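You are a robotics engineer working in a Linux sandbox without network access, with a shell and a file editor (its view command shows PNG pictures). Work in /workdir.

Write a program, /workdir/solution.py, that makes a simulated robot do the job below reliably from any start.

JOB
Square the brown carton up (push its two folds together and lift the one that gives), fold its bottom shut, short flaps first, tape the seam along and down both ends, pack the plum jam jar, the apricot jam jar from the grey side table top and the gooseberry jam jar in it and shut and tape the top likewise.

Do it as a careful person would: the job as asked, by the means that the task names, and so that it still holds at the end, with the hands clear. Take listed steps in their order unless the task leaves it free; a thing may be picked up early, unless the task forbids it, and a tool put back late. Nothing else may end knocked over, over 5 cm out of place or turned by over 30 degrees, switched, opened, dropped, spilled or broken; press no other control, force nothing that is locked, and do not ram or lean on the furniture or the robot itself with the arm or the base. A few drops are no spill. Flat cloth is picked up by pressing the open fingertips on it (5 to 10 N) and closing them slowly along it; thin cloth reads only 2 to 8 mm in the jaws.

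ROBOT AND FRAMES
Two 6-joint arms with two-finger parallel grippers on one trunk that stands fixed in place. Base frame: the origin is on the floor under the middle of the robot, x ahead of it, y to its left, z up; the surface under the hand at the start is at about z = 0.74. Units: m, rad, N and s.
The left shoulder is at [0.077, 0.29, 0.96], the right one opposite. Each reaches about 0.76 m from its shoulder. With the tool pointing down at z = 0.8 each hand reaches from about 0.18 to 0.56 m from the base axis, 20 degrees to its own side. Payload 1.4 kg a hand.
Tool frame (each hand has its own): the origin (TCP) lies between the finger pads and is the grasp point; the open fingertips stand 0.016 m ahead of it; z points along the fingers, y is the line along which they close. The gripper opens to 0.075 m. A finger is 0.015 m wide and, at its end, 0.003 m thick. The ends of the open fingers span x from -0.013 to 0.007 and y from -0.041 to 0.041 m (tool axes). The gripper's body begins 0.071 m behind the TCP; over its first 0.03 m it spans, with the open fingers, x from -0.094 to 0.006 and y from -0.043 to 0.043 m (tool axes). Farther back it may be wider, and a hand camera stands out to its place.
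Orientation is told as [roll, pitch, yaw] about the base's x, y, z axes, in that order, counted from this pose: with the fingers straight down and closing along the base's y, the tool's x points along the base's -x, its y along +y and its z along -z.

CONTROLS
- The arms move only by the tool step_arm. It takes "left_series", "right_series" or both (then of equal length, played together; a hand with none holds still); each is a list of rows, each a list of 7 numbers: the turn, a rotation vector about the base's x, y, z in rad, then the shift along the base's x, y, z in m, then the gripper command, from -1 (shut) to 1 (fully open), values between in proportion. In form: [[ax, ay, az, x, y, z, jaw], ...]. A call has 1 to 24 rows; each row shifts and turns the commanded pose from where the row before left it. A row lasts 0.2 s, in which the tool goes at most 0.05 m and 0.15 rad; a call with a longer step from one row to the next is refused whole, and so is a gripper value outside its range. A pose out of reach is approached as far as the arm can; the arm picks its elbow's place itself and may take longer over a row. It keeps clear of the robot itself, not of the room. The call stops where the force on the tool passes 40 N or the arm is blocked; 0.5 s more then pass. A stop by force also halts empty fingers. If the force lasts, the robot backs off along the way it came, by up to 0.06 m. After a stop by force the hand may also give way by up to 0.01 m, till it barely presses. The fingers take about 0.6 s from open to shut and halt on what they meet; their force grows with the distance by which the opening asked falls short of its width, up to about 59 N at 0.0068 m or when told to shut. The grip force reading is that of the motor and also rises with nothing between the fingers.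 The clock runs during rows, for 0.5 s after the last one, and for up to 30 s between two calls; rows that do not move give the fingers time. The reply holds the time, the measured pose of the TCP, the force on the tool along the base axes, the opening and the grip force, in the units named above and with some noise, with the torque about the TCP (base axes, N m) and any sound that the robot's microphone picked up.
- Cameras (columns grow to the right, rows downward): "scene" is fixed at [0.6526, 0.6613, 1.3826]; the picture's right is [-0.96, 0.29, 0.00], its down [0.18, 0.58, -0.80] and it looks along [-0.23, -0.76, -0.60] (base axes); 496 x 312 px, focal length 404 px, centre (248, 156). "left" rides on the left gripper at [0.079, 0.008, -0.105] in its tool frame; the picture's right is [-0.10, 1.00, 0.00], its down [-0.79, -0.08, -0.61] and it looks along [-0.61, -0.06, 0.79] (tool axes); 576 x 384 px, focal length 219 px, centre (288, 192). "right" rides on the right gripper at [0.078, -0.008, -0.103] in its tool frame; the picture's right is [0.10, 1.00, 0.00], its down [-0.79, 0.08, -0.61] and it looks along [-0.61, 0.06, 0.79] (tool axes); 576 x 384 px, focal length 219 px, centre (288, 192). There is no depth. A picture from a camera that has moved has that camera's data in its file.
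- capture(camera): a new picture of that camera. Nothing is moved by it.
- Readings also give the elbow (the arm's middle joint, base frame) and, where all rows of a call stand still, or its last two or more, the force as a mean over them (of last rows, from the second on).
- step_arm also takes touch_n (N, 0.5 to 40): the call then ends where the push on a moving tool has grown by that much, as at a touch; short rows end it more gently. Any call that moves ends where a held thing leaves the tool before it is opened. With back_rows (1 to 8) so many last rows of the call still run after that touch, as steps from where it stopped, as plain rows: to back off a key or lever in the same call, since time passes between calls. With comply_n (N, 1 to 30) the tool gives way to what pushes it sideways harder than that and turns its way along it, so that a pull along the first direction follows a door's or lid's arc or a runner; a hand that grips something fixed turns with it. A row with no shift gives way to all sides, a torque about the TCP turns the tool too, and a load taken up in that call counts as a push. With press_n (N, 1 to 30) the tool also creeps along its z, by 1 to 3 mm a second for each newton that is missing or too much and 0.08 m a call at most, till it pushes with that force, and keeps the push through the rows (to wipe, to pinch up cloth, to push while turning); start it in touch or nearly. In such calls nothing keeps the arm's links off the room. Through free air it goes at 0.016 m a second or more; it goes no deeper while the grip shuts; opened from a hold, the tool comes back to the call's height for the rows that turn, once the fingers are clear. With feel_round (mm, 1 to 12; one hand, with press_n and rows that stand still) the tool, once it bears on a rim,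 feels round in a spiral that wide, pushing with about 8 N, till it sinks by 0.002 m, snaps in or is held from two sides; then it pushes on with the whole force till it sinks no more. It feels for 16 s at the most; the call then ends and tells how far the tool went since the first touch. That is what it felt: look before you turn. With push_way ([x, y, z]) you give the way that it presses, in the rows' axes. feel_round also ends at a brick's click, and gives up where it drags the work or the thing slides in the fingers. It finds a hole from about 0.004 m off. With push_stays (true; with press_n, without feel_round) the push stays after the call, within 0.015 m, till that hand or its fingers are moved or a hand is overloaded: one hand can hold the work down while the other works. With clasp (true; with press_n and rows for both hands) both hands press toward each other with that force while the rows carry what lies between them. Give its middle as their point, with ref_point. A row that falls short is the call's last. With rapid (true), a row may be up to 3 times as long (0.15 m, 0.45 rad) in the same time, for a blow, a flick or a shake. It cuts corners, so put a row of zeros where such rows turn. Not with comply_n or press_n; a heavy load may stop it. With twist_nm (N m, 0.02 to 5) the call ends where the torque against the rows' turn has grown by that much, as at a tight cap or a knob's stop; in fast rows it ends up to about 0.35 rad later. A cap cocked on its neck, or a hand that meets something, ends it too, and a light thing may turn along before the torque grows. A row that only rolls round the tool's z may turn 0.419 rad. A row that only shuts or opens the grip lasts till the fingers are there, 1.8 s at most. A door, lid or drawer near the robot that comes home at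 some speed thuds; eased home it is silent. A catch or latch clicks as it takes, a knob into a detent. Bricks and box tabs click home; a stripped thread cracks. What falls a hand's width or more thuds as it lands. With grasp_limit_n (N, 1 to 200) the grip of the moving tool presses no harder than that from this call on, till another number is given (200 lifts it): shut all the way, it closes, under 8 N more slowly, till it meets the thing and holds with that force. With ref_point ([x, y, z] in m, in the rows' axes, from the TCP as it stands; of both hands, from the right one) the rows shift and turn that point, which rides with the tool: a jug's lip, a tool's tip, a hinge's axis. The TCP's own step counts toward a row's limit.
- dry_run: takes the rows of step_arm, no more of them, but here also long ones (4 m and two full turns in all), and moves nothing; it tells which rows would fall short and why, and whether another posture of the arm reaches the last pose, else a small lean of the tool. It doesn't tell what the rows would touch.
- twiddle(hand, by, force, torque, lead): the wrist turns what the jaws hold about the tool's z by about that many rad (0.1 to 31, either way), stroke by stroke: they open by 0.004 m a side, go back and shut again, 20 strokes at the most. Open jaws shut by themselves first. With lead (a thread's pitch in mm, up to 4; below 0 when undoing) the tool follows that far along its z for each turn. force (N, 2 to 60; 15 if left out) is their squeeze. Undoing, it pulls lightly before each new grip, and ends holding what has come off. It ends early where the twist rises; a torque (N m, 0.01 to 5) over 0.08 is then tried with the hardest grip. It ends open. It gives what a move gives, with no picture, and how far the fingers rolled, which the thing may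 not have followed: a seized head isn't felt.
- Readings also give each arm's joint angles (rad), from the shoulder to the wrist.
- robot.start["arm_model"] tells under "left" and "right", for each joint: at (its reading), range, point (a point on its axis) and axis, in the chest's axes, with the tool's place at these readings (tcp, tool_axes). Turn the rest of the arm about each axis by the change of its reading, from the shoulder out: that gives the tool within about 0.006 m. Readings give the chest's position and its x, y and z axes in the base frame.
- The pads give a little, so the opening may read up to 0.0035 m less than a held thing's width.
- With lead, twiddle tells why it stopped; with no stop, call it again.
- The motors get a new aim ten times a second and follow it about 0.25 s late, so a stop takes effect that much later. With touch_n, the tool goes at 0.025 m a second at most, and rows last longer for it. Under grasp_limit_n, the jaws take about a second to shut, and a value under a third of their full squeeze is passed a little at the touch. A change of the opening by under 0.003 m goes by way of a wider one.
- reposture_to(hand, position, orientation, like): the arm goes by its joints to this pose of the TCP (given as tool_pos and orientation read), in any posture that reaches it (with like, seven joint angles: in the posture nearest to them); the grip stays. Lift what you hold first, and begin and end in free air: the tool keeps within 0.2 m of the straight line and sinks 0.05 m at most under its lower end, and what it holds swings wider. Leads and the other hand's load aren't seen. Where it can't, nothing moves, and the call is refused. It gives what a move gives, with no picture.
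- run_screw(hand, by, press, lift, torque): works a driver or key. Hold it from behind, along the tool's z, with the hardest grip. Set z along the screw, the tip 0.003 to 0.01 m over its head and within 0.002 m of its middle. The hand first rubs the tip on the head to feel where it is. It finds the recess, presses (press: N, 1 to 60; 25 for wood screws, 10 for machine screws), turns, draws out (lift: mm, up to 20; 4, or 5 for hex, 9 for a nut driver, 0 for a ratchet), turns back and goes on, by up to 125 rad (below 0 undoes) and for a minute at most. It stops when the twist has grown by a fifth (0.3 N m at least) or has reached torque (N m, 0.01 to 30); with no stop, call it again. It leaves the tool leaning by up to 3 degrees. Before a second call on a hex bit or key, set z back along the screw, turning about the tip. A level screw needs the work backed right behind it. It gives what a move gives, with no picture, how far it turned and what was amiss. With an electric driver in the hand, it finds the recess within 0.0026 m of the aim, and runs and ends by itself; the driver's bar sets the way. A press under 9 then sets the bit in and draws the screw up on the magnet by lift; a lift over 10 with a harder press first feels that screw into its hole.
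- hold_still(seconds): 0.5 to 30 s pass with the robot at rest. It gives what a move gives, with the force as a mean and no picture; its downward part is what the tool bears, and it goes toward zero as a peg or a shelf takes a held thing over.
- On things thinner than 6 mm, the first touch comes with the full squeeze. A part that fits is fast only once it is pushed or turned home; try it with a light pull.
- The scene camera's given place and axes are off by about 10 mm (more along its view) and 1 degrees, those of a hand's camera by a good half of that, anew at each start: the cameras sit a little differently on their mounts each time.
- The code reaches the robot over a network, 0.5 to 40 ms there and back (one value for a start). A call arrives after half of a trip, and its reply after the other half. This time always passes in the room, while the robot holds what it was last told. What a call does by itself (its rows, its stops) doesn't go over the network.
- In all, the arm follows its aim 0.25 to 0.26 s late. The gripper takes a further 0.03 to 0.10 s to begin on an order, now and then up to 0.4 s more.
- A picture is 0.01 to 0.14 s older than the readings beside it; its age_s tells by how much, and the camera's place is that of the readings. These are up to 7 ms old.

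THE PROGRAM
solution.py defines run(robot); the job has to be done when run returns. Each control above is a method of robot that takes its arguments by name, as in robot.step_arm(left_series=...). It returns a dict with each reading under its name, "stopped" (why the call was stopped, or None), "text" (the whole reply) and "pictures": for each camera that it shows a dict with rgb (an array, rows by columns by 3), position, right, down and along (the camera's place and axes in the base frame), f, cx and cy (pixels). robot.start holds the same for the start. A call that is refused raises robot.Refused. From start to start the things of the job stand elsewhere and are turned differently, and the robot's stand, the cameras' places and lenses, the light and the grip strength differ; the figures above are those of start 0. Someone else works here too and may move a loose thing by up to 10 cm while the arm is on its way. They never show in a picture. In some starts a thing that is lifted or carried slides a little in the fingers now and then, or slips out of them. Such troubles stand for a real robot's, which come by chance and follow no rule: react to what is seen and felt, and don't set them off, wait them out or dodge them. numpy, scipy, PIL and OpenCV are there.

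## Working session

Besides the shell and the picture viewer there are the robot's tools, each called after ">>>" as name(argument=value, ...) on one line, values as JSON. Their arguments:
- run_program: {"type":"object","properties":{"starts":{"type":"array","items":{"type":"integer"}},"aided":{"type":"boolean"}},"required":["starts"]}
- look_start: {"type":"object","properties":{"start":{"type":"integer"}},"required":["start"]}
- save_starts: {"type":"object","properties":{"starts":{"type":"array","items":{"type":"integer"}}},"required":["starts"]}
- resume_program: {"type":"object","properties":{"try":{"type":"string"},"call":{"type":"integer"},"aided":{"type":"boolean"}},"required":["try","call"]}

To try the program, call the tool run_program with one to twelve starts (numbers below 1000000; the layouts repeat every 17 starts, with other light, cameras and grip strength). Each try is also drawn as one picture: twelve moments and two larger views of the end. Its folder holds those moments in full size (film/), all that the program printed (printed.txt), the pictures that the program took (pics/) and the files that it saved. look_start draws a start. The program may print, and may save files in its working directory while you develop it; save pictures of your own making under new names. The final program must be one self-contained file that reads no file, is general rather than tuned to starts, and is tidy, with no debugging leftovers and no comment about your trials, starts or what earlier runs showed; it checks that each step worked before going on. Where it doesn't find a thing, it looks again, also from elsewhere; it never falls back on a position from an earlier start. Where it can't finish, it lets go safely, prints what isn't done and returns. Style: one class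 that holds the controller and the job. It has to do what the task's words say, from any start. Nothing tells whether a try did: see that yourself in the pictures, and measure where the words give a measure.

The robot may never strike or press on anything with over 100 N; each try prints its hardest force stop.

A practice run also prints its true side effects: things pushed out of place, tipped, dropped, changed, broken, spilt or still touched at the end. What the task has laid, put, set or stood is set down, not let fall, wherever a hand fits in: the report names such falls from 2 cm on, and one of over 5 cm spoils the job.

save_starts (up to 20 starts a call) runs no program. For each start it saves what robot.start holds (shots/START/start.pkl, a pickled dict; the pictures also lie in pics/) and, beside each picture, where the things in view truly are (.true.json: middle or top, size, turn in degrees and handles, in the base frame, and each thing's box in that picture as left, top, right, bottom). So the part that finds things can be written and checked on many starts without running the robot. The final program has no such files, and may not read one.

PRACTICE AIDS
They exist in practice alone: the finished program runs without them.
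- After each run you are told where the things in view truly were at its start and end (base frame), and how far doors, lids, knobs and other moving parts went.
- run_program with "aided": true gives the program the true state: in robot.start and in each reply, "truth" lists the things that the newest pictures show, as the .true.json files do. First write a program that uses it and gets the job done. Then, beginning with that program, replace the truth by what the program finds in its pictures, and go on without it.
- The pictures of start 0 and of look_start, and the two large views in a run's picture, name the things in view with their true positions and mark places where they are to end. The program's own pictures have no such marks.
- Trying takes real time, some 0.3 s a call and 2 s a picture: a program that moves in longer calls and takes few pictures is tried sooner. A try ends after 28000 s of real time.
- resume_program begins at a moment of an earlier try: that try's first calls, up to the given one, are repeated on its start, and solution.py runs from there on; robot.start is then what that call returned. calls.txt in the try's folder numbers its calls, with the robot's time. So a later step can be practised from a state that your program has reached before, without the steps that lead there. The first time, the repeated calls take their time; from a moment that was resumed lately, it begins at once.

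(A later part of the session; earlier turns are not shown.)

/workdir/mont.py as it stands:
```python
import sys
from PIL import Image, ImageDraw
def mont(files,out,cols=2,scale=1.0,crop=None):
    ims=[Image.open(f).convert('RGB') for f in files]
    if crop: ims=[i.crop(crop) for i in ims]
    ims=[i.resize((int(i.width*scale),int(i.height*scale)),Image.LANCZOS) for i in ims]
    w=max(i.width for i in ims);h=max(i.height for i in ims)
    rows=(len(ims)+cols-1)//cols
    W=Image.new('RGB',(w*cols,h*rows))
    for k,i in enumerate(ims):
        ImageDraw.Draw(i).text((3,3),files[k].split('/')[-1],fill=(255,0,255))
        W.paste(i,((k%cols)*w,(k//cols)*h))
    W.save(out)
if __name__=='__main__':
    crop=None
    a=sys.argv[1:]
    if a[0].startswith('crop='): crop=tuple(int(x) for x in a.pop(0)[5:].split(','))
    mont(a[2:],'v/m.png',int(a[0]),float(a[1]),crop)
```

View /workdir/v/chk1.png

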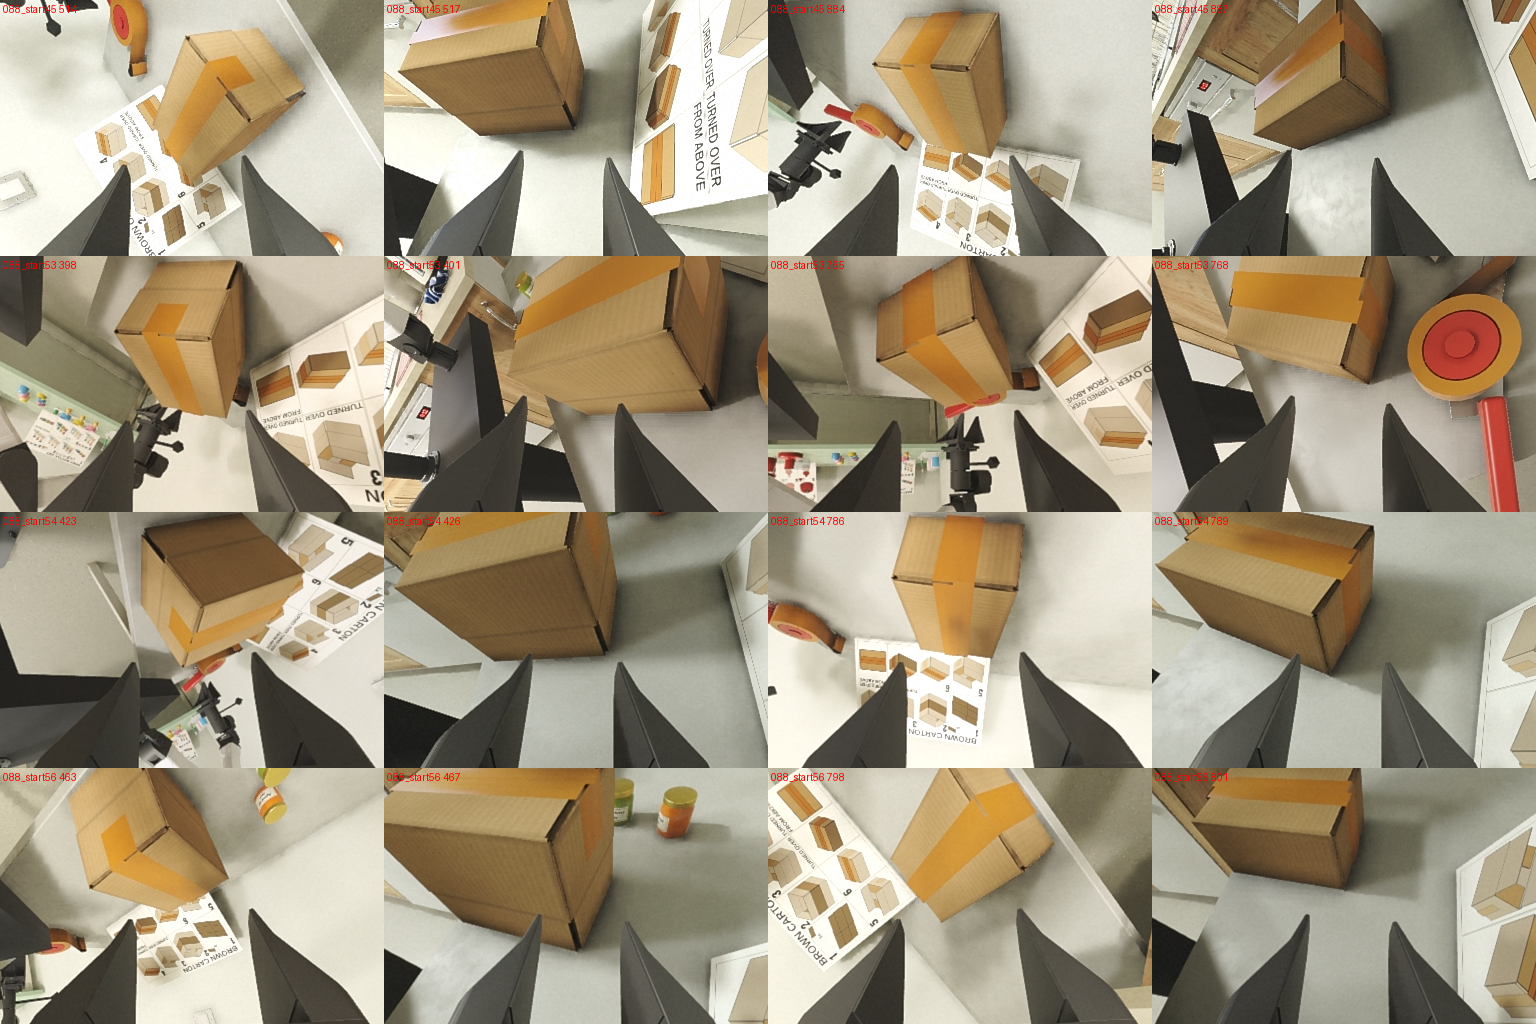

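View /workdir/v/chk2.png

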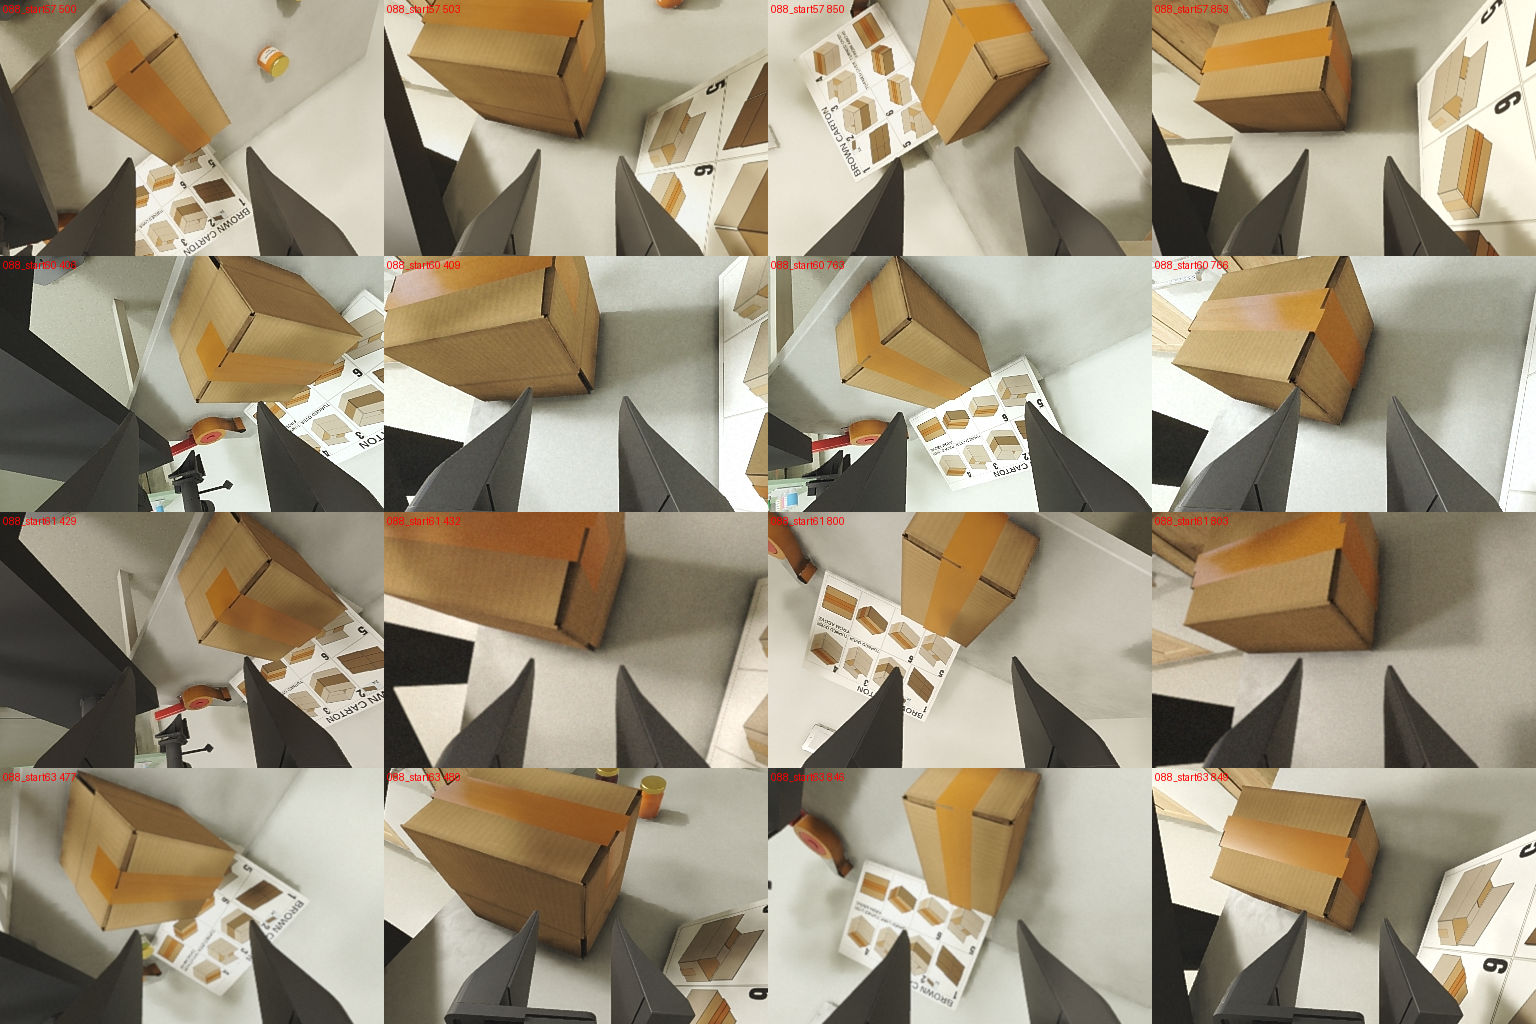

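View /workdir/v/chk3.png

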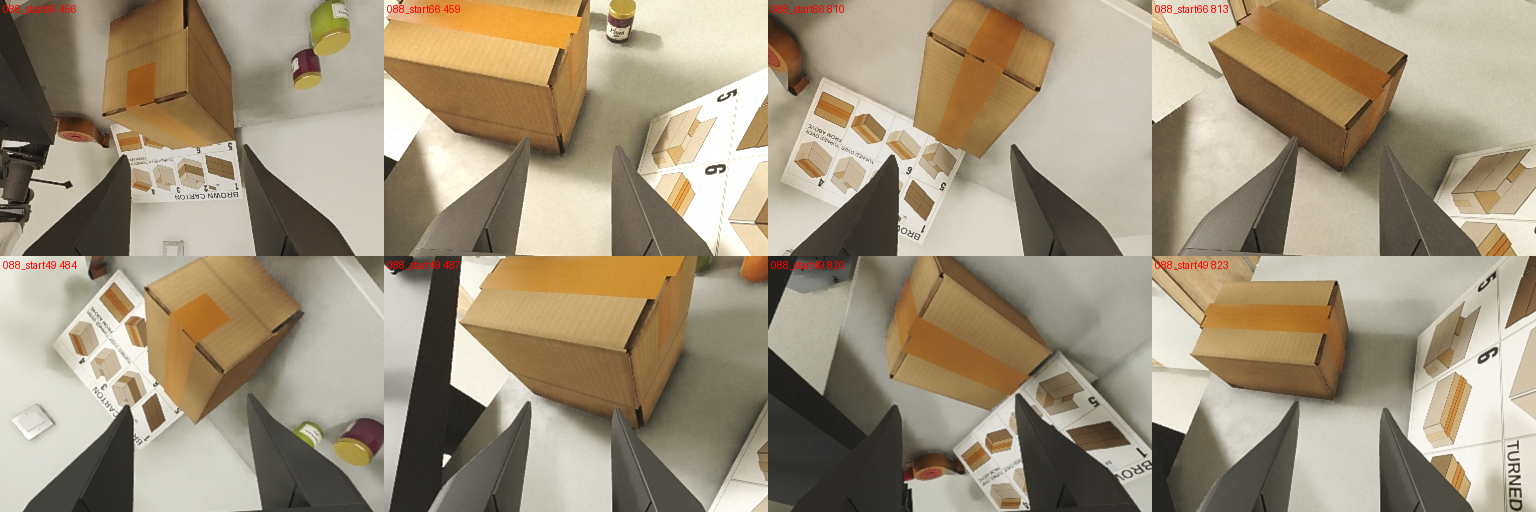

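```bash
cd /workdir; cat src/e_flaps.py
```

```text
    # ------------------------------------------------------------ flaps

    def seam(self):
        """Middle of the upper face, and the direction along it from the right hand's end to the left hand's."""
        along = self.axes[:, 0]
        return self.middle() + (DEEP + CARD) / 2 * UP, along * np.sign(along @ (shoulder('left') - self.middle()))

    def upper_flaps(self):
        """The short flaps and the long flaps that are uppermost, each by the hand that folds it."""
        end, way = 'top' if self.axes[2, 1] > 0 else 'bottom', self.seam()[1]
        short = sorted(('left', 'right'), key=lambda wall: self.panel(wall)[1][:, 2] @ way)
        long = sorted(('front', 'back'), key=lambda wall: self.panel(wall)[1][:, 2] @ np.cross(way, UP))
        return [{hand: (wall, end) for hand, wall in zip(HANDS, walls)} for walls in (short, long)]

    def flap_axes(self, name, angle):
        return self.axes @ carton_panels(self.opening, {name: angle})[name][1]

    def plan_stroke(self, hand, name, angles, aside, leans, cost, flaps, other=None, radius=0.057, widths=PADS_APART):
        """Poses at which the outer pad holds a flap at each angle. The candidates (rows) lean ahead and sideways."""
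        along, _, inward = self.panel(name[0])[1].T
        origin, axes = carton_panels(self.opening, {name: angles})[name][:2]
        _, out, inner = np.moveaxis(self.axes @ axes, -1, 0)
        ahead, sideways, flip = (np.broadcast_to(a, (len(cost), len(angles)))[..., None] for a in leans)
        R = frame(np.tan(ahead) * inward + np.tan(sideways) * along - UP, y=flip * (inward * np.cos(ahead) + UP * np.sin(ahead)))
        lead = CARD / 2 + 0.008 * np.abs(np.sum(R[..., 0] * inner, -1)) + 0.003 * np.maximum(-np.sum(flip * R[..., 1] * inner, -1), 0)
        p = self.at(*origin) + radius * out + aside - lead[..., None] * inner - spin(R, TIP - flip * Y * np.reshape(widths, (-1, 1)) / 2)
        i = self.choose(f'the {" ".join(name)} flap', hand, p, R, cost, PADS_APART, 0.006, tips=False, other=other,
                        flaps=flaps, ignore=['arm'] if other is None else [])
        print('stroke',hand,name,f(np.r_[ahead[i,-1],sideways[i,-1],flip[i,-1]],1))
        return list(zip(p[i], R[i]))

    def straddle(self, plans):
        """Bring the fingers down wide on both sides of upright flaps, and narrow them for the stroke."""
        for hand, ((p, R), *_) in plans.items():
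            self.travel(hand, p + 0.035 * UP, R, jaw=jaw_for(0.056))
        self.confirm_carton(hand)
        self.go(**{h: plan[:1] for h, plan in plans.items()}, step=0.007)
        if max((self.pose(h)[0] - self.aimed(h)[0]) @ UP for h in plans) > 0.008:
            raise Unfinished('a finger came down on the edge of a flap')
        self.settle(*plans)
        self.stay(3, jaws={h: jaw_for(PADS_APART) for h in plans})

    def flap_pushes(self, names, angles, force):
        """The pushes that hold flaps at some angles. Those of two hands cancel, so that the carton stays put."""
        pushes = {h: force * np.interp(angles[h], np.radians([-5, 0, 6, 20]), [0, 0.2, 0.6, 1]) * self.flap_axes(names[h], angles[h])[:, 2]
                  for h in names}
        if len(names) == 2:
            h = max(names, key=angles.get)
            out, limit = self.flap_axes(names[h], angles[h])[:, 1], 0.45 * np.linalg.norm(pushes[h])
            pushes[h] = pushes[h] + out * np.clip(-sum(pushes.values())[:2] @ out[:2] / (out[:2] @ out[:2] + 0.1), -limit, limit)
            levers = {h: self.aimed(h)[0] + self.aimed(h)[1] @ TIP - self.middle() for h in names}
            twist = sum(np.cross(levers[h], pushes[h])[2] for h in names)
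            apart = sum(abs(levers[h] @ self.panel(names[h][0])[1][:, 2]) for h in names)
            for h in names:
                limit = 0.3 * np.linalg.norm(pushes[h])
                pushes[h] = pushes[h] + np.cross(UP, self.panel(names[h][0])[1][:, 2]) * np.clip(twist / apart, -limit, limit)
        return pushes

    def strokes(self, names, angles, plans, force, steps, braced=False):
        """Push flaps through planned steps. The hands wait for each other, and add to their pushes what they lag.
        Where the left hand braces the carton, it pushes back against the right one."""
        def reached(hand, k):
            return angles[hand][k] - self.lag(hand) @ self.flap_axes(names[hand], angles[hand][k])[:, 2] / 0.057

        extra, bearing_down = {h: np.zeros(3) for h in names}, self.push['left'] * UP
        for k in steps:
            planned = self.flap_pushes(names, {h: angles[h][k] for h in names}, force)
            for _ in range(6):
                poses, pushes = {h: plans[h][k:k + 1] for h in names}, {h: planned[h] + extra[h] for h in names}
                if braced:
                    poses['left'], pushes['left'] = [self.aimed('left')], bearing_down - pushes['right'] * (0.85, 0.85, 0)
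                self.go(**poses, step=0.004, pushes=pushes)
                print('   ',k,*['%s %d>%d'%(h[0],np.degrees(angles[h][k]),np.degrees(reached(h,k)))+f(self.lag(h)@self.flap_axes(names[h],angles[h][k])*1000)+f(extra[h]@self.flap_axes(names[h],angles[h][k]),1) for h in names],f(self.lag('left')@self.axes*1000) if braced else '',file=LOG); self.probe(names)
                for h in names:
                    extra[h] += 0.7 * self.missing_push(h)
                    extra[h] /= max(1, np.linalg.norm(extra[h]) / (0.9 * force + 2))
                late = any(reached(h, k) < min(angles[h][k] - 0.08, 1.36) for h in names)
                if not late and all(np.linalg.norm(self.lag(h)) < 0.008 or angles[h][k] > 1.3 for h in names):
                    break
            if late:
                self.stay(2, pushes={h: np.zeros(3) for h in HANDS})
                self.back_out(angles, {h: plans[h] for h in names}, k)
                raise Unfinished('a flap does not give')
            self.flaps.update({names[h]: SPRINGBACK * angles[h][k] for h in names})

    def back_out(self, angles, plans, k):
        """Go back from a step of the stroke as far as the flaps spring back, and lift the fingers off them."""
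        sprung = max(min(np.searchsorted(angles[h], SPRINGBACK * angles[h][k]) for h in plans) - 1, 0)
        self.go(**{h: plan[sprung:k + 1][::-1] + [(plan[sprung][0] + 0.015 * UP, plan[sprung][1])] for h, plan in plans.items()},
                step=0.008, pushes={h: np.zeros(3) for h in plans})

    def fold_short(self):
        """Fold both short flaps at once. They spring half way back."""
        names = self.upper_flaps()[0]
        angles = np.radians([-5, 0, 6, 13, 20, 28, 37, 47, 58, 70, 80, 90, 99])
        flaps, plans, other = {name: np.maximum(angles, 0) for name in names.values()}, {}, None
        for hand in ('right', 'left'):
            ahead, sideways, flip = grid(np.arange(0.2, 1.05, 0.1) if hand == 'left' else [0.0], np.arange(-0.9, 0.91, 0.1), (-1, 1))
            aside = np.clip(0.05 * (self.opening - np.pi / 2), -0.01, 0.01) * self.panel(names[hand][0])[1][:, 0]
            plans[hand] = self.plan_stroke(hand, names[hand], angles, aside, (ahead[:, None], sideways[:, None], flip[:, None]),
                                           np.abs(ahead - 0.6) + 0.5 * np.abs(sideways), flaps, other)
            other = np.array([self.posture(hand, *pose) for pose in plans[hand]])
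        self.straddle(plans)
        self.strokes(names, {h: angles for h in HANDS}, plans, 4.5, range(1, len(angles)))
        self.back_out({h: angles for h in HANDS}, plans, len(angles) - 2)

    def overfold(self, name):
        """Pinch a half folded short flap against its wall, so far that it springs back to shut."""
        along, _, inward = self.panel(name[0])[1].T
        angles = np.radians([40, 55, 70, 85, 100, 115, 130, 140, 155])
        radii = vec(0.065, 0.06, 0.06, 0.06, 0.06, 0.058, 0.055, 0.052, 0.05)
        reach, heights = radii * np.sin(angles), radii * np.cos(angles) + 0.003
        widths = np.minimum(0.075, reach + CARD + vec(1, 1, 1, 1, 1, 0.01, 0.004, 0, 0))
        sideways, flip, ease = grid(np.arange(-0.3, 0.31, 0.1), (-1, 1), np.arange(0, 0.5, 0.1))
        R = frame(np.tan(sideways)[:, None] * along - UP, y=flip[:, None] * inward)[:, None]
        tips = (self.panel(name)[0] + (reach + CARD / 2)[:, None] * inward + heights[:, None] * UP
                + 0.035 * np.sign(R[..., 0] @ along)[..., None] * along)
        outward = unit(np.cross(tips - shoulder('right'), UP)) * (ease[:, None] * np.maximum(heights, 0) / heights[0])[..., None]
        R = turn(outward) @ R
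        p = tips - spin(R, TIP + (flip[:, None] * widths / 2)[..., None] * Y)
        i = self.choose(f'the {" ".join(name)} flap', 'right', p, R, np.abs(sideways) + 0.7 * ease, 0.075, ignore=['carton'])
        path = list(zip(p[i], R[i])); print('pinch',sideways[i],flip[i],ease[i])
        self.travel('right', path[0][0] + 0.005 * UP, path[0][1], jaw=1.0)
        self.go(right=path[:1], step=0.008)
        self.settle('right')
        self.go(right=path[1:5], step=0.005, pushes={'right': -3 * UP})
        for pose, width, force in zip(path[5:], widths[5:], (3, 3, 1.5, 1.5)):
            self.go(right=[pose], step=0.005, jaws={'right': jaw_for(width)}, pushes={'right': -force * UP}, rest=1)
        self.robot.hold_still(seconds=20)
        self.go(right=path[4:5], step=0.008, jaws={'right': 1.0}, pushes={'right': np.zeros(3)})
        self.go(right=[path[2], (path[0][0] + 0.005 * UP, path[0][1])], step=0.012)
        self.flaps[name] = np.pi / 2

    def fold_long(self, short=None):
        """Fold both long flaps, the near one ahead, and keep them down under the two fingertips of the left hand.
        A short flap that would spring up is first pressed down, till the near flap covers it."""
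        names, way = self.upper_flaps()[1], self.seam()[1]
        near = np.radians([-5, 0, 6, 12, 18, 25, 33, 42, 50, 58, 66, 77, 88])
        far = np.radians([-5, 0, 6, 12, 18, 25, 33, 40, 42, 42, 43, 48, 55, 62, 69, 76, 83, 90])
        wait = len(near) if short else 0
        angles = {'right': np.r_[near, [np.pi / 2] * (wait + len(far) - len(near))], 'left': far}
        flaps, plans = {short: np.radians(106)} if short else {}, {}
        sense = np.sign(self.panel(names['left'][0])[1][:, 0] @ way)
        sideways, flip = grid(np.arange(0.4, 1.15, 0.1), (-1, 1))
        flaps.update({names['right']: np.maximum(angles['right'][wait:], 0), names['left']: np.maximum(far, 0)})
        plans['left'] = self.plan_stroke('left', names['left'], far, 0.065 * way,
                                         (0.0, -sense * sideways[:, None], flip[:, None]), np.abs(sideways - 0.9), flaps)
        other = np.array([self.aim['left']] * wait + [self.posture('left', *pose) for pose in plans['left']])
        flaps.update({names['right']: np.maximum(angles['right'], 0), names['left']: np.r_[np.zeros(wait), np.maximum(far, 0)]})
        ahead, sideways, flip = grid(np.arange(0.2, 1.05, 0.1), np.arange(-0.3, 0.71, 0.1), (-1, 1))
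        share = np.interp(angles['right'], np.radians([0, 60]), [0.3, 1])
        plans['right'] = self.plan_stroke('right', names['right'], angles['right'], (0.02 if short else 0.037) * way,
                                          (ahead[:, None] * share, -sense * sideways[:, None], flip[:, None]),
                                          np.abs(ahead - 0.5) + np.abs(sideways - (0.4 if short else 0.2)), flaps, other, 0.054,
                                          np.where(angles['right'] < np.pi / 2, PADS_APART, 0))
        if short:
            flaps.update({names['right']: np.maximum(near, 0) * (near < 0.9), names['left']: 0.0})
            pressing = self.plan_pressing(short, flaps, np.array([self.posture('right', *pose) for pose in plans['right'][:wait]]))
        across = np.cross(way, UP)
        if short:
            self.travel('left', *pressing[0], jaw=jaw_for(BRACE))
            self.confirm_carton('left')
            self.go(left=pressing[1:2], step=0.007)
            self.go(left=pressing[2:], step=0.005, pushes={'left': -5 * UP})
            self.stay(4, pushes={'left': -14 * UP - across}); self.show('left')
            self.flaps[short] = np.pi / 2
        moving = {h: names[h] for h in (('right',) if short else HANDS)}
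        self.straddle({h: plans[h] for h in moving})
        self.strokes(moving, angles, plans, 7.0, range(1, len(near)), bool(short))
        self.go(right=plans['right'][-1:], step=0.003, jaws={'right': -1.0}, pushes={'right': -9 * UP + 2 * across})
        self.flaps[names['right']] = np.pi / 2
        if short:
            self.stay(2, pushes={'left': np.zeros(3)})
            self.go(left=pressing[1::-1], step=0.008)
            self.straddle({'left': plans['left']})
            self.stay(3, pushes={'right': -17 * UP + 3.5 * across})
        self.strokes({'left': names['left']}, angles, plans, 7.0, range(len(near) - wait + bool(short), len(far) - 1))
        self.go(left=plans['left'][-1:], step=0.003, pushes={'left': -13 * UP}, rest=1); self.show(*HANDS); self.spy('left')
        if self.lag('left') @ UP > 0.014:
            raise Unfinished('the left hand did not come to rest on the shut flaps')
        self.flaps[names['left']] = np.pi / 2
        p, R = plans['right'][-1]
        self.go(right=[(p - 0.06 * R[:, 2], R)], step=0.01, pushes={'right': np.zeros(3)})
        p, R = plans['left'][-1]
        turns = turn(np.arange(0, 0.6, 0.05)[:, None] * unit(np.cross(R[:, 2], -UP))) @ R
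        places = p + R @ TIP - turns @ TIP
        i = self.choose('the seam', 'left', places[:, None], turns[:, None], 3 * np.abs(turns[:, 2, 2] + 0.89), PADS_APART, ignore=['carton', 'arm']); print('steep',np.arccos(-turns[i,2,2]))
        self.go(left=[(places[i], turns[i])], swing=0.05); self.show('left')

    def plan_pressing(self, name, flaps, other):
        """Poses at which the left fingers, astride the far flap, take a half folded short flap down onto the jars,
        and then brace the carton: the inner finger on that flap, the outer one on the far wall."""
        way, angles = self.seam()[1], np.radians([25, 25, 50, 70, 90, 106])
        across = np.cross(way, UP)
        off = SHORT / 2 + CARD - BRACE / 2 + vec(1, 1, 1, 0.7, 0.3, 0) * (BRACE - CARD) / 2
        tips = self.panel(name)[0] + 0.05 * self.flap_axes(name, angles)[..., 1] + off[:, None] * across + 0.005 * UP
        tips[0] += 0.035 * UP
        tilt, flip = grid(np.arange(0.1, 0.9, 0.1), (-1, 1))
        R = frame(-np.tan(tilt)[:, None] * way - UP, y=flip[:, None] * across)[:, None]
        p = tips[np.minimum(np.arange(len(other)), len(tips) - 1)] - R @ TIP
        i = self.choose(f'the {" ".join(name)} flap', 'left', p, R, 2 * np.abs(tilt - 0.35), BRACE, 0.012, tips=False, other=other, flaps=flaps)
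        print('press',tilt[i],flip[i])
        return [(tip - R[i, 0] @ TIP, R[i, 0]) for tip in tips]
```

```bash
cd /workdir; cat src/k_job.py
```

```text
    # ------------------------------------------------------------ the job

    def nearer(self, point):
        return min(HANDS, key=lambda hand: np.linalg.norm(self.aimed(hand)[0] - point))

    def recover(self, hands=HANDS):
        """Get clear after a step that failed, and set down what is held. Both hands stop pushing at once."""
        for hand in hands:
            if self.held[hand] and self.held[hand]['name'] == 'carton':
                self.let_go(hand)
            self.aim[hand], self.trim[hand] = self.joints(hand), np.zeros(6)
        self.stay(3, pushes={hand: np.zeros(3) for hand in hands})
        for hand in hands:
            self.withdraw(hand)
        self.idle = {hand for hand in hands if not self.held[hand]}
        for hand in hands:
            if self.held[hand]:
                self.put_back(hand)

    def persist(self, step, look, tries=3, hands=HANDS):
        """Do a step. If it fails, get clear, look at how things are now and do it again."""
        for attempt in range(tries):
            try:
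                if attempt:
                    self.recover(hands)
                    look()
                return step()
            except Unfinished as trouble:
                if attempt == tries - 1:
                    raise
                print(f'Trying again: {trouble}.'); self.trouble(trouble)

    def stand_at_station(self, end, within=0.012):
        """Stand the carton with one end up where both hands can work on it."""
        for _ in range(5):
            upright = self.axes[2, 1] * (1 if end == 'top' else -1)
            askew = (bearing(self.axes[:, 0]) - self.station[1] + np.pi / 2) % np.pi - np.pi / 2
            if upright > 0.9 and np.linalg.norm((self.middle() - self.station[0])[:2]) < within and abs(askew) < 5 * within:
                self.tumbled = False
                return
            if upright < -0.9:
                self.turn_over()
            else:
                self.carry_carton(end, *self.station)
            self.refind_carton()
        raise Unfinished(f'the carton could not be stood {end} up')

    def shut_and_tape(self, end):
        """Fold the flaps of one end, short ones first, and tape the seam. Over the jars only one short flap can be folded deep."""
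        folded = {hand: self.flaps.get(name, 0) > 0.45 for hand, name in self.upper_flaps()[1].items()}
        if not any(folded.values()):
            self.stand_at_station(end, 0.025)
            self.fold_short()
            self.refind_carton(); self.ck('short')
            for hand in ('right',) if self.packed else ('right', 'left'):
                self.park('left')
                self.overfold(self.upper_flaps()[0][hand])
                self.refind_carton()
        self.persist(self.ready_gun, self.refind_gun); self.ck('overfolded')
        self.fold_long(self.upper_flaps()[0]['left'] if self.packed and not folded['left'] else None)
        self.refind_carton(('right', 'right')); self.ck('long')
        self.persist(self.take_gun, self.ready_gun, hands=('right',))
        self.tape_seam()
        self.put_back('right'); self.ck('laid')
        self.check_tape()
        self.flaps.update({(wall, end): np.pi / 2 for wall in WALLS})
        self.taped.add(end)

    def refind_for_packing(self, name):
        self.refind_carton()
        if name not in self.packed:
            self.refind_jar(name, self.nearer(self.jars[name]))

    def steps(self):
        """The job's steps: what each is called, the step itself, how to look before another try, and how many tries it has."""
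        return [('finding the things', self.find_things, lambda: None, 3),
                ('turning the tape gun to hand', self.ready_gun, self.refind_gun, 3),
                ('squaring the carton', self.square_up, self.refind_carton, 6),
                ('standing it bottom up', partial(self.stand_at_station, 'bottom'), self.refind_carton, 4),
                ('shutting and taping the bottom', partial(self.shut_and_tape, 'bottom'), self.refind_carton, 5),
                ('turning the carton over', partial(self.stand_at_station, 'top'), self.refind_carton, 4),
                *[(f'packing the {name} jam jar', partial(self.pack_jar, name), partial(self.refind_for_packing, name), 6)
                  for name in JARS],
                ('looking at the packed carton', self.refind_carton, lambda: None, 2),
                ('shutting and taping the top', partial(self.shut_and_tape, 'top'), self.refind_carton, 5)]

    def work(self):
        """Do the job. Where it can't be finished, let go safely and tell what is left."""
        steps = self.steps()
        try:
            while steps:
                self.persist(*steps[0][1:]); self.ck(steps[0][0])
                del steps[0]
            print(f'Done: the carton holds {len(self.packed)} jars and is taped at both ends.')
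        except Exception as trouble:
            print(f'Stopped: {trouble}. Not done: {", ".join(step[0] for step in steps)}.'); self.trouble(trouble)
        for finish in [self.recover] * bool(steps) + [partial(self.park, hand) for hand in HANDS]:
            try:
                finish()
            except (Unfinished, self.robot.Refused) as trouble:
                print(f'The hands may not be clear: {trouble}.')


def run(robot):
    CartonPacker(robot).work()
```

```bash
cd /workdir; R=runs/088_start64/pics; python mont.py 4 0.66 $R/233_right.png $R/239_right.png $R/252_left.png $R/256_right.png $R/261_left.png $R/286_left.png $R/290_right.png $R/293_left.png $R/311_left.png $R/314_right.png $R/330_left.png $R/333_right.png $R/336_right.png $R/340_right.png $R/381_left.png $R/384_right.png; sed -n 255,345p runs/088_start64/calls.txt | cut -c1-150
```

```text
255 440.9 s step_arm
256 440.9 s capture
257 445.7 s step_arm
258 448.5 s step_arm
259 449.2 s step_arm
260 449.9 s step_arm
261 450.6 s step_arm
262 454.4 s step_arm
263 455.7 s step_arm
264 457.0 s step_arm
265 458.1 s step_arm
266 459.8 s step_arm
267 480.3 s hold_still
268 481.8 s step_arm
269 483.7 s step_arm
270 487.4 s step_arm
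271 488.1 s step_arm
272 488.1 s capture
273 491.2 s step_arm
274 491.9 s step_arm
275 491.9 s capture
276 495.9 s step_arm
277 498.3 s step_arm
278 499.0 s step_arm
279 499.7 s step_arm
280 503.4 s step_arm
281 504.8 s step_arm
282 506.1 s step_arm
283 507.7 s step_arm
284 508.8 s step_arm
285 529.4 s hold_still
286 530.9 s step_arm
287 532.8 s step_arm
288 537.9 s step_arm
289 538.6 s step_arm
290 538.6 s capture
291 541.5 s step_arm
292 542.2 s step_arm
293 542.2 s capture
294 545.7 s step_arm
295 546.4 s step_arm
296 546.4 s capture
297 551.2 s step_arm
298 556.0 s step_arm
299 556.7 s step_arm
300 556.7 s capture
301 558.5 s step_arm
302 559.2 s step_arm
303 560.0 s step_arm
304 560.7 s step_arm
305 561.4 s step_arm
306 562.7 s step_arm
307 563.6 s step_arm
308 564.6 s step_arm
309 565.5 s step_arm
310 566.5 s step_arm
311 567.5 s step_arm
312 568.4 s step_arm
313 569.1 s step_arm
314 569.8 s step_arm
315 570.8 s step_arm
316 571.8 s step_arm
317 572.7 s step_arm
318 573.6 s step_arm
319 574.8 s step_arm
320 575.9 s step_arm
321 577.5 s step_arm
322 578.5 s step_arm
323 579.2 s step_arm
324 579.9 s step_arm
325 580.6 s step_arm
326 581.4 s step_arm
327 582.1 s step_arm
328 583.0 s step_arm
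329 583.9 s step_arm
330 584.9 s step_arm
331 585.6 s step_arm
332 586.9 s step_arm
333 588.0 s step_arm
334 590.0 s step_arm
335 592.6 s step_arm
336 595.3 s step_arm
337 598.8 s step_arm
338 599.5 s step_arm
339 599.5 s capture
340 602.2 s step_arm
341 602.9 s step_arm
342 602.9 s capture
343 607.3 s step_arm
344 608.1 s step_arm
345 608.1 s capture
```

View /workdir/v/m.png

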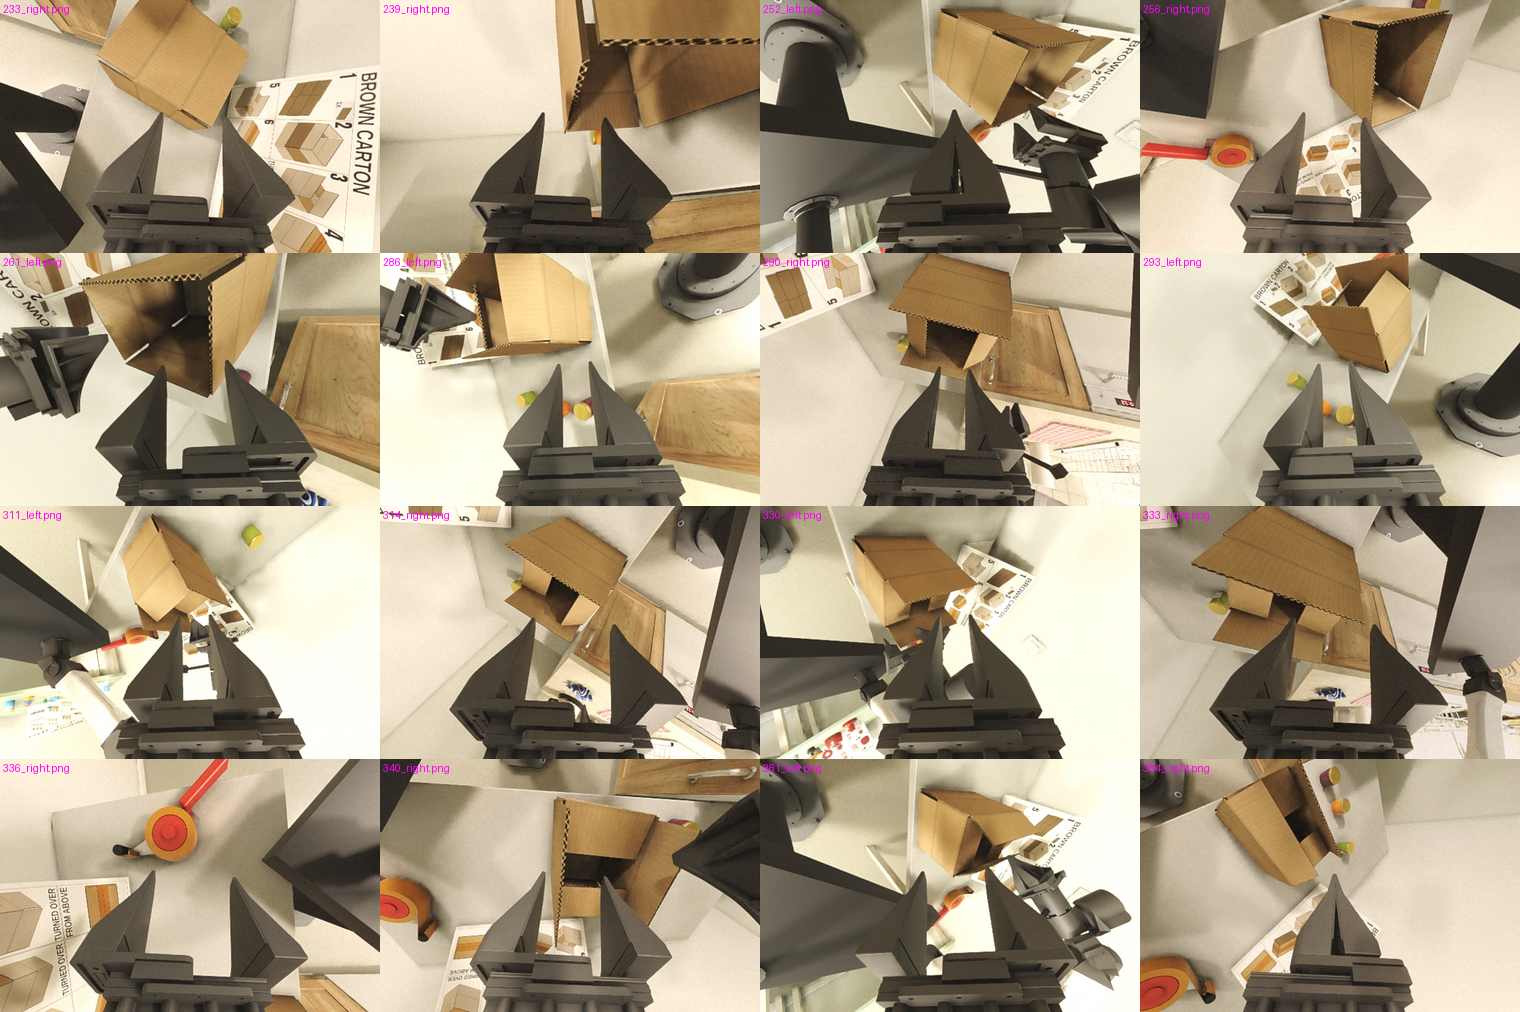

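```bash
cd /workdir; R=runs/088_start64/pics; python mont.py 3 0.9 $R/256_right.png $R/261_left.png $R/286_left.png $R/290_right.png $R/293_left.png $R/314_right.png $R/333_right.png $R/340_right.png $R/384_right.png; cp v/m.png v/f64.png; cat runs/088_start44/printed.txt; ls runs/088_start44/pics | grep png | tr '\n' ' '
```

```text
Trying again: the lower flap could not be held.
Trying again: the left hand did not come to rest on the shut flaps.
Trying again: a flap does not give.
Trying again: a move was cut short: stopped in row 18 (right hand): the arm was blocked (forearm on something outside); the commanded pose is now the measured one.
Trying again: the carton is not where it was.
Trying again: a move was cut short: stopped in row 1 (left hand): the arm was blocked (hand on something outside); the commanded pose is now the measured one.
Stopped: the tape did not catch on the end wall. Not done: shutting and taping the bottom, turning the carton over, packing the plum jam jar, packing the apricot jam jar, packing the gooseberry jam jar, looking at the packed carton, shutting and taping the top.
000_left.png 000_right.png 000_scene.png 005_right.png 008_right.png 012_right.png 017_right.png 021_right.png 025_right.png 029_right.png 032_right.png 040_left.png 044_left.png 047_left.png 051_left.png 054_left.png 058_left.png 062_left.png 066_left.png 070_scene.png 073_right.png 077_left.png 080_left.png 084_left.png 089_right.png 096_right.png 106_right.png 111_right.png 123_right.png 128_right.png 140_right.png 145_right.png 155_left.png 158_right.png 161_right.png 172_left.png 209_left.png 212_right.png 216_right.png 226_left.png 230_right.png 234_right.png 242_left.png 279_left.png 282_right.png 289_right.png 301_left.png 304_right.png 310_left.png 334_left.png 337_right.png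 353_left.png 356_right.png 375_left.png 378_right.png 381_right.png 385_right.png 435_left.png 438_right.png 441_right.png 445_right.png 493_left.png 496_right.png 501_right.png 511_left.png 515_right.png 519_left.png 547_left.png 551_right.png 571_left.png 574_right.png 593_left.png 596_right.png 604_right.png 607_right.png 611_right.png 619_left.png 622_right.png 625_left.png 629_right.png 632_right.png 636_right.png 679_left.png 682_right.png 685_left.png 689_right.png 692_right.png 697_right.png 750_right.png 753_right.png 756_right.png 764_right.png 769_right.png 
```

View /workdir/v/f64.png

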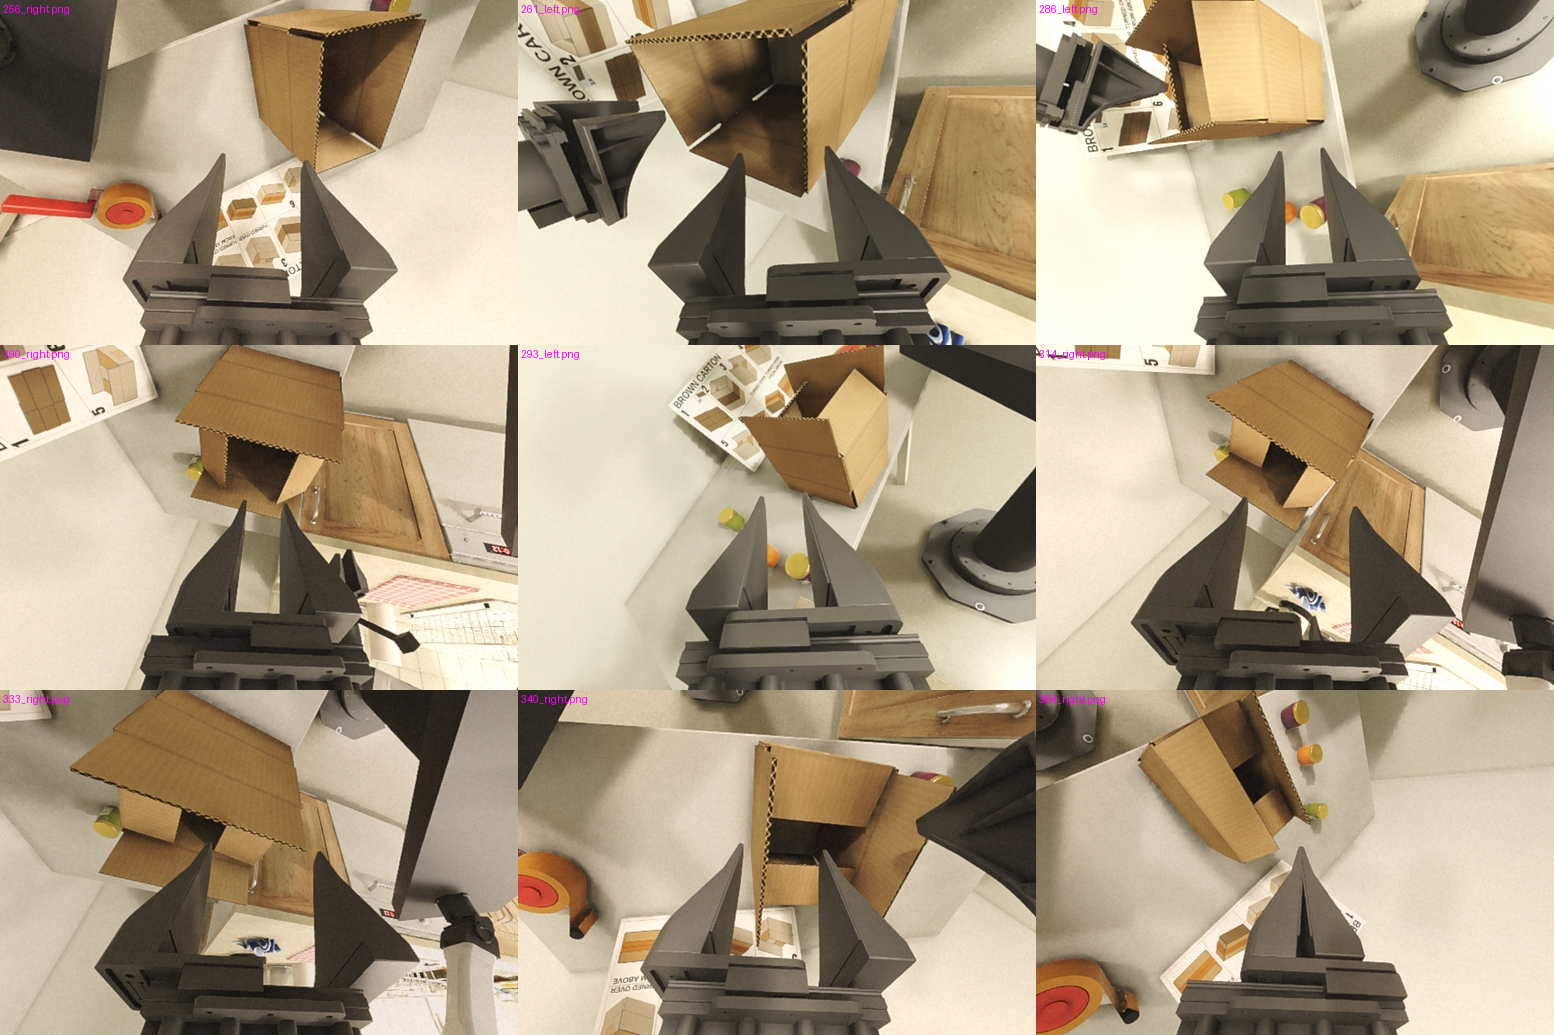

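```bash
cd /workdir; R=runs/088_start44/pics; python mont.py 3 0.9 $R/378_right.png $R/385_right.png $R/435_left.png $R/438_right.png $R/445_right.png $R/493_left.png $R/496_right.png $R/501_right.png $R/515_right.png; cp v/m.png v/f44.png; grep -n capture runs/088_start44/calls.txt | sed -n 50,66p; awk 'NR>=335 && NR<=445 {printf "%s:%.1f%s ", $1, $2-p, ($4=="capture"?"C":""); } {p=$2}' runs/088_start44/calls.txt
```

```text
315:315 555.1 s capture
333:333 603.1 s capture
336:336 607.1 s capture
339:339 611.7 s capture
343:343 621.4 s capture
391:391 673.3 s capture
394:394 677.5 s capture
397:397 681.7 s capture
401:401 691.0 s capture
447:447 738.0 s capture
450:450 741.8 s capture
455:455 755.2 s capture
465:465 772.5 s capture
468:468 775.7 s capture
472:472 783.7 s capture
500:500 813.2 s capture
503:503 816.9 s capture
335:0.7 336:0.1C 337:3.8 338:0.7 339:0.1C 340:5.4 341:3.5 342:0.8 343:0.0C 344:1.8 345:0.7 346:0.8 347:0.7 348:1.4 349:0.9 350:1.1 351:0.9 352:0.9 353:1.0 354:0.9 355:0.8 356:0.8 357:0.8 358:0.9 359:1.3 360:1.0 361:0.8 362:0.8 363:0.7 364:1.0 365:0.7 366:1.5 367:0.7 368:0.8 369:0.9 370:1.0 371:1.7 372:1.2 373:0.8 374:1.6 375:0.9 376:0.8 377:0.8 378:0.7 379:0.8 380:0.9 381:1.0 382:0.9 383:1.4 384:1.1 385:1.5 386:2.6 387:1.5 388:2.8 389:2.6 390:0.7 391:0.0C 392:3.4 393:0.8 394:0.0C 395:3.4 396:0.8 397:0.0C 398:3.8 399:4.7 400:0.8 401:0.0C 402:1.8 403:0.9 404:0.7 405:0.8 406:0.7 407:1.3 408:1.0 409:0.7 410:1.1 411:0.7 412:0.8 413:0.7 414:1.0 415:0.9 416:1.0 417:0.7 418:0.8 419:0.7 420:1.0 421:1.0 422:0.8 423:0.7 424:0.8 425:1.1 426:0.8 427:0.7 428:0.8 429:0.7 430:0.9 431:0.9 432:1.0 433:0.7 434:0.7 435:0.9 436:0.7 437:1.0 438:1.2 439:1.8 440:1.2 441:1.5 442:2.6 443:1.5 444:2.8 445:2.1 
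```

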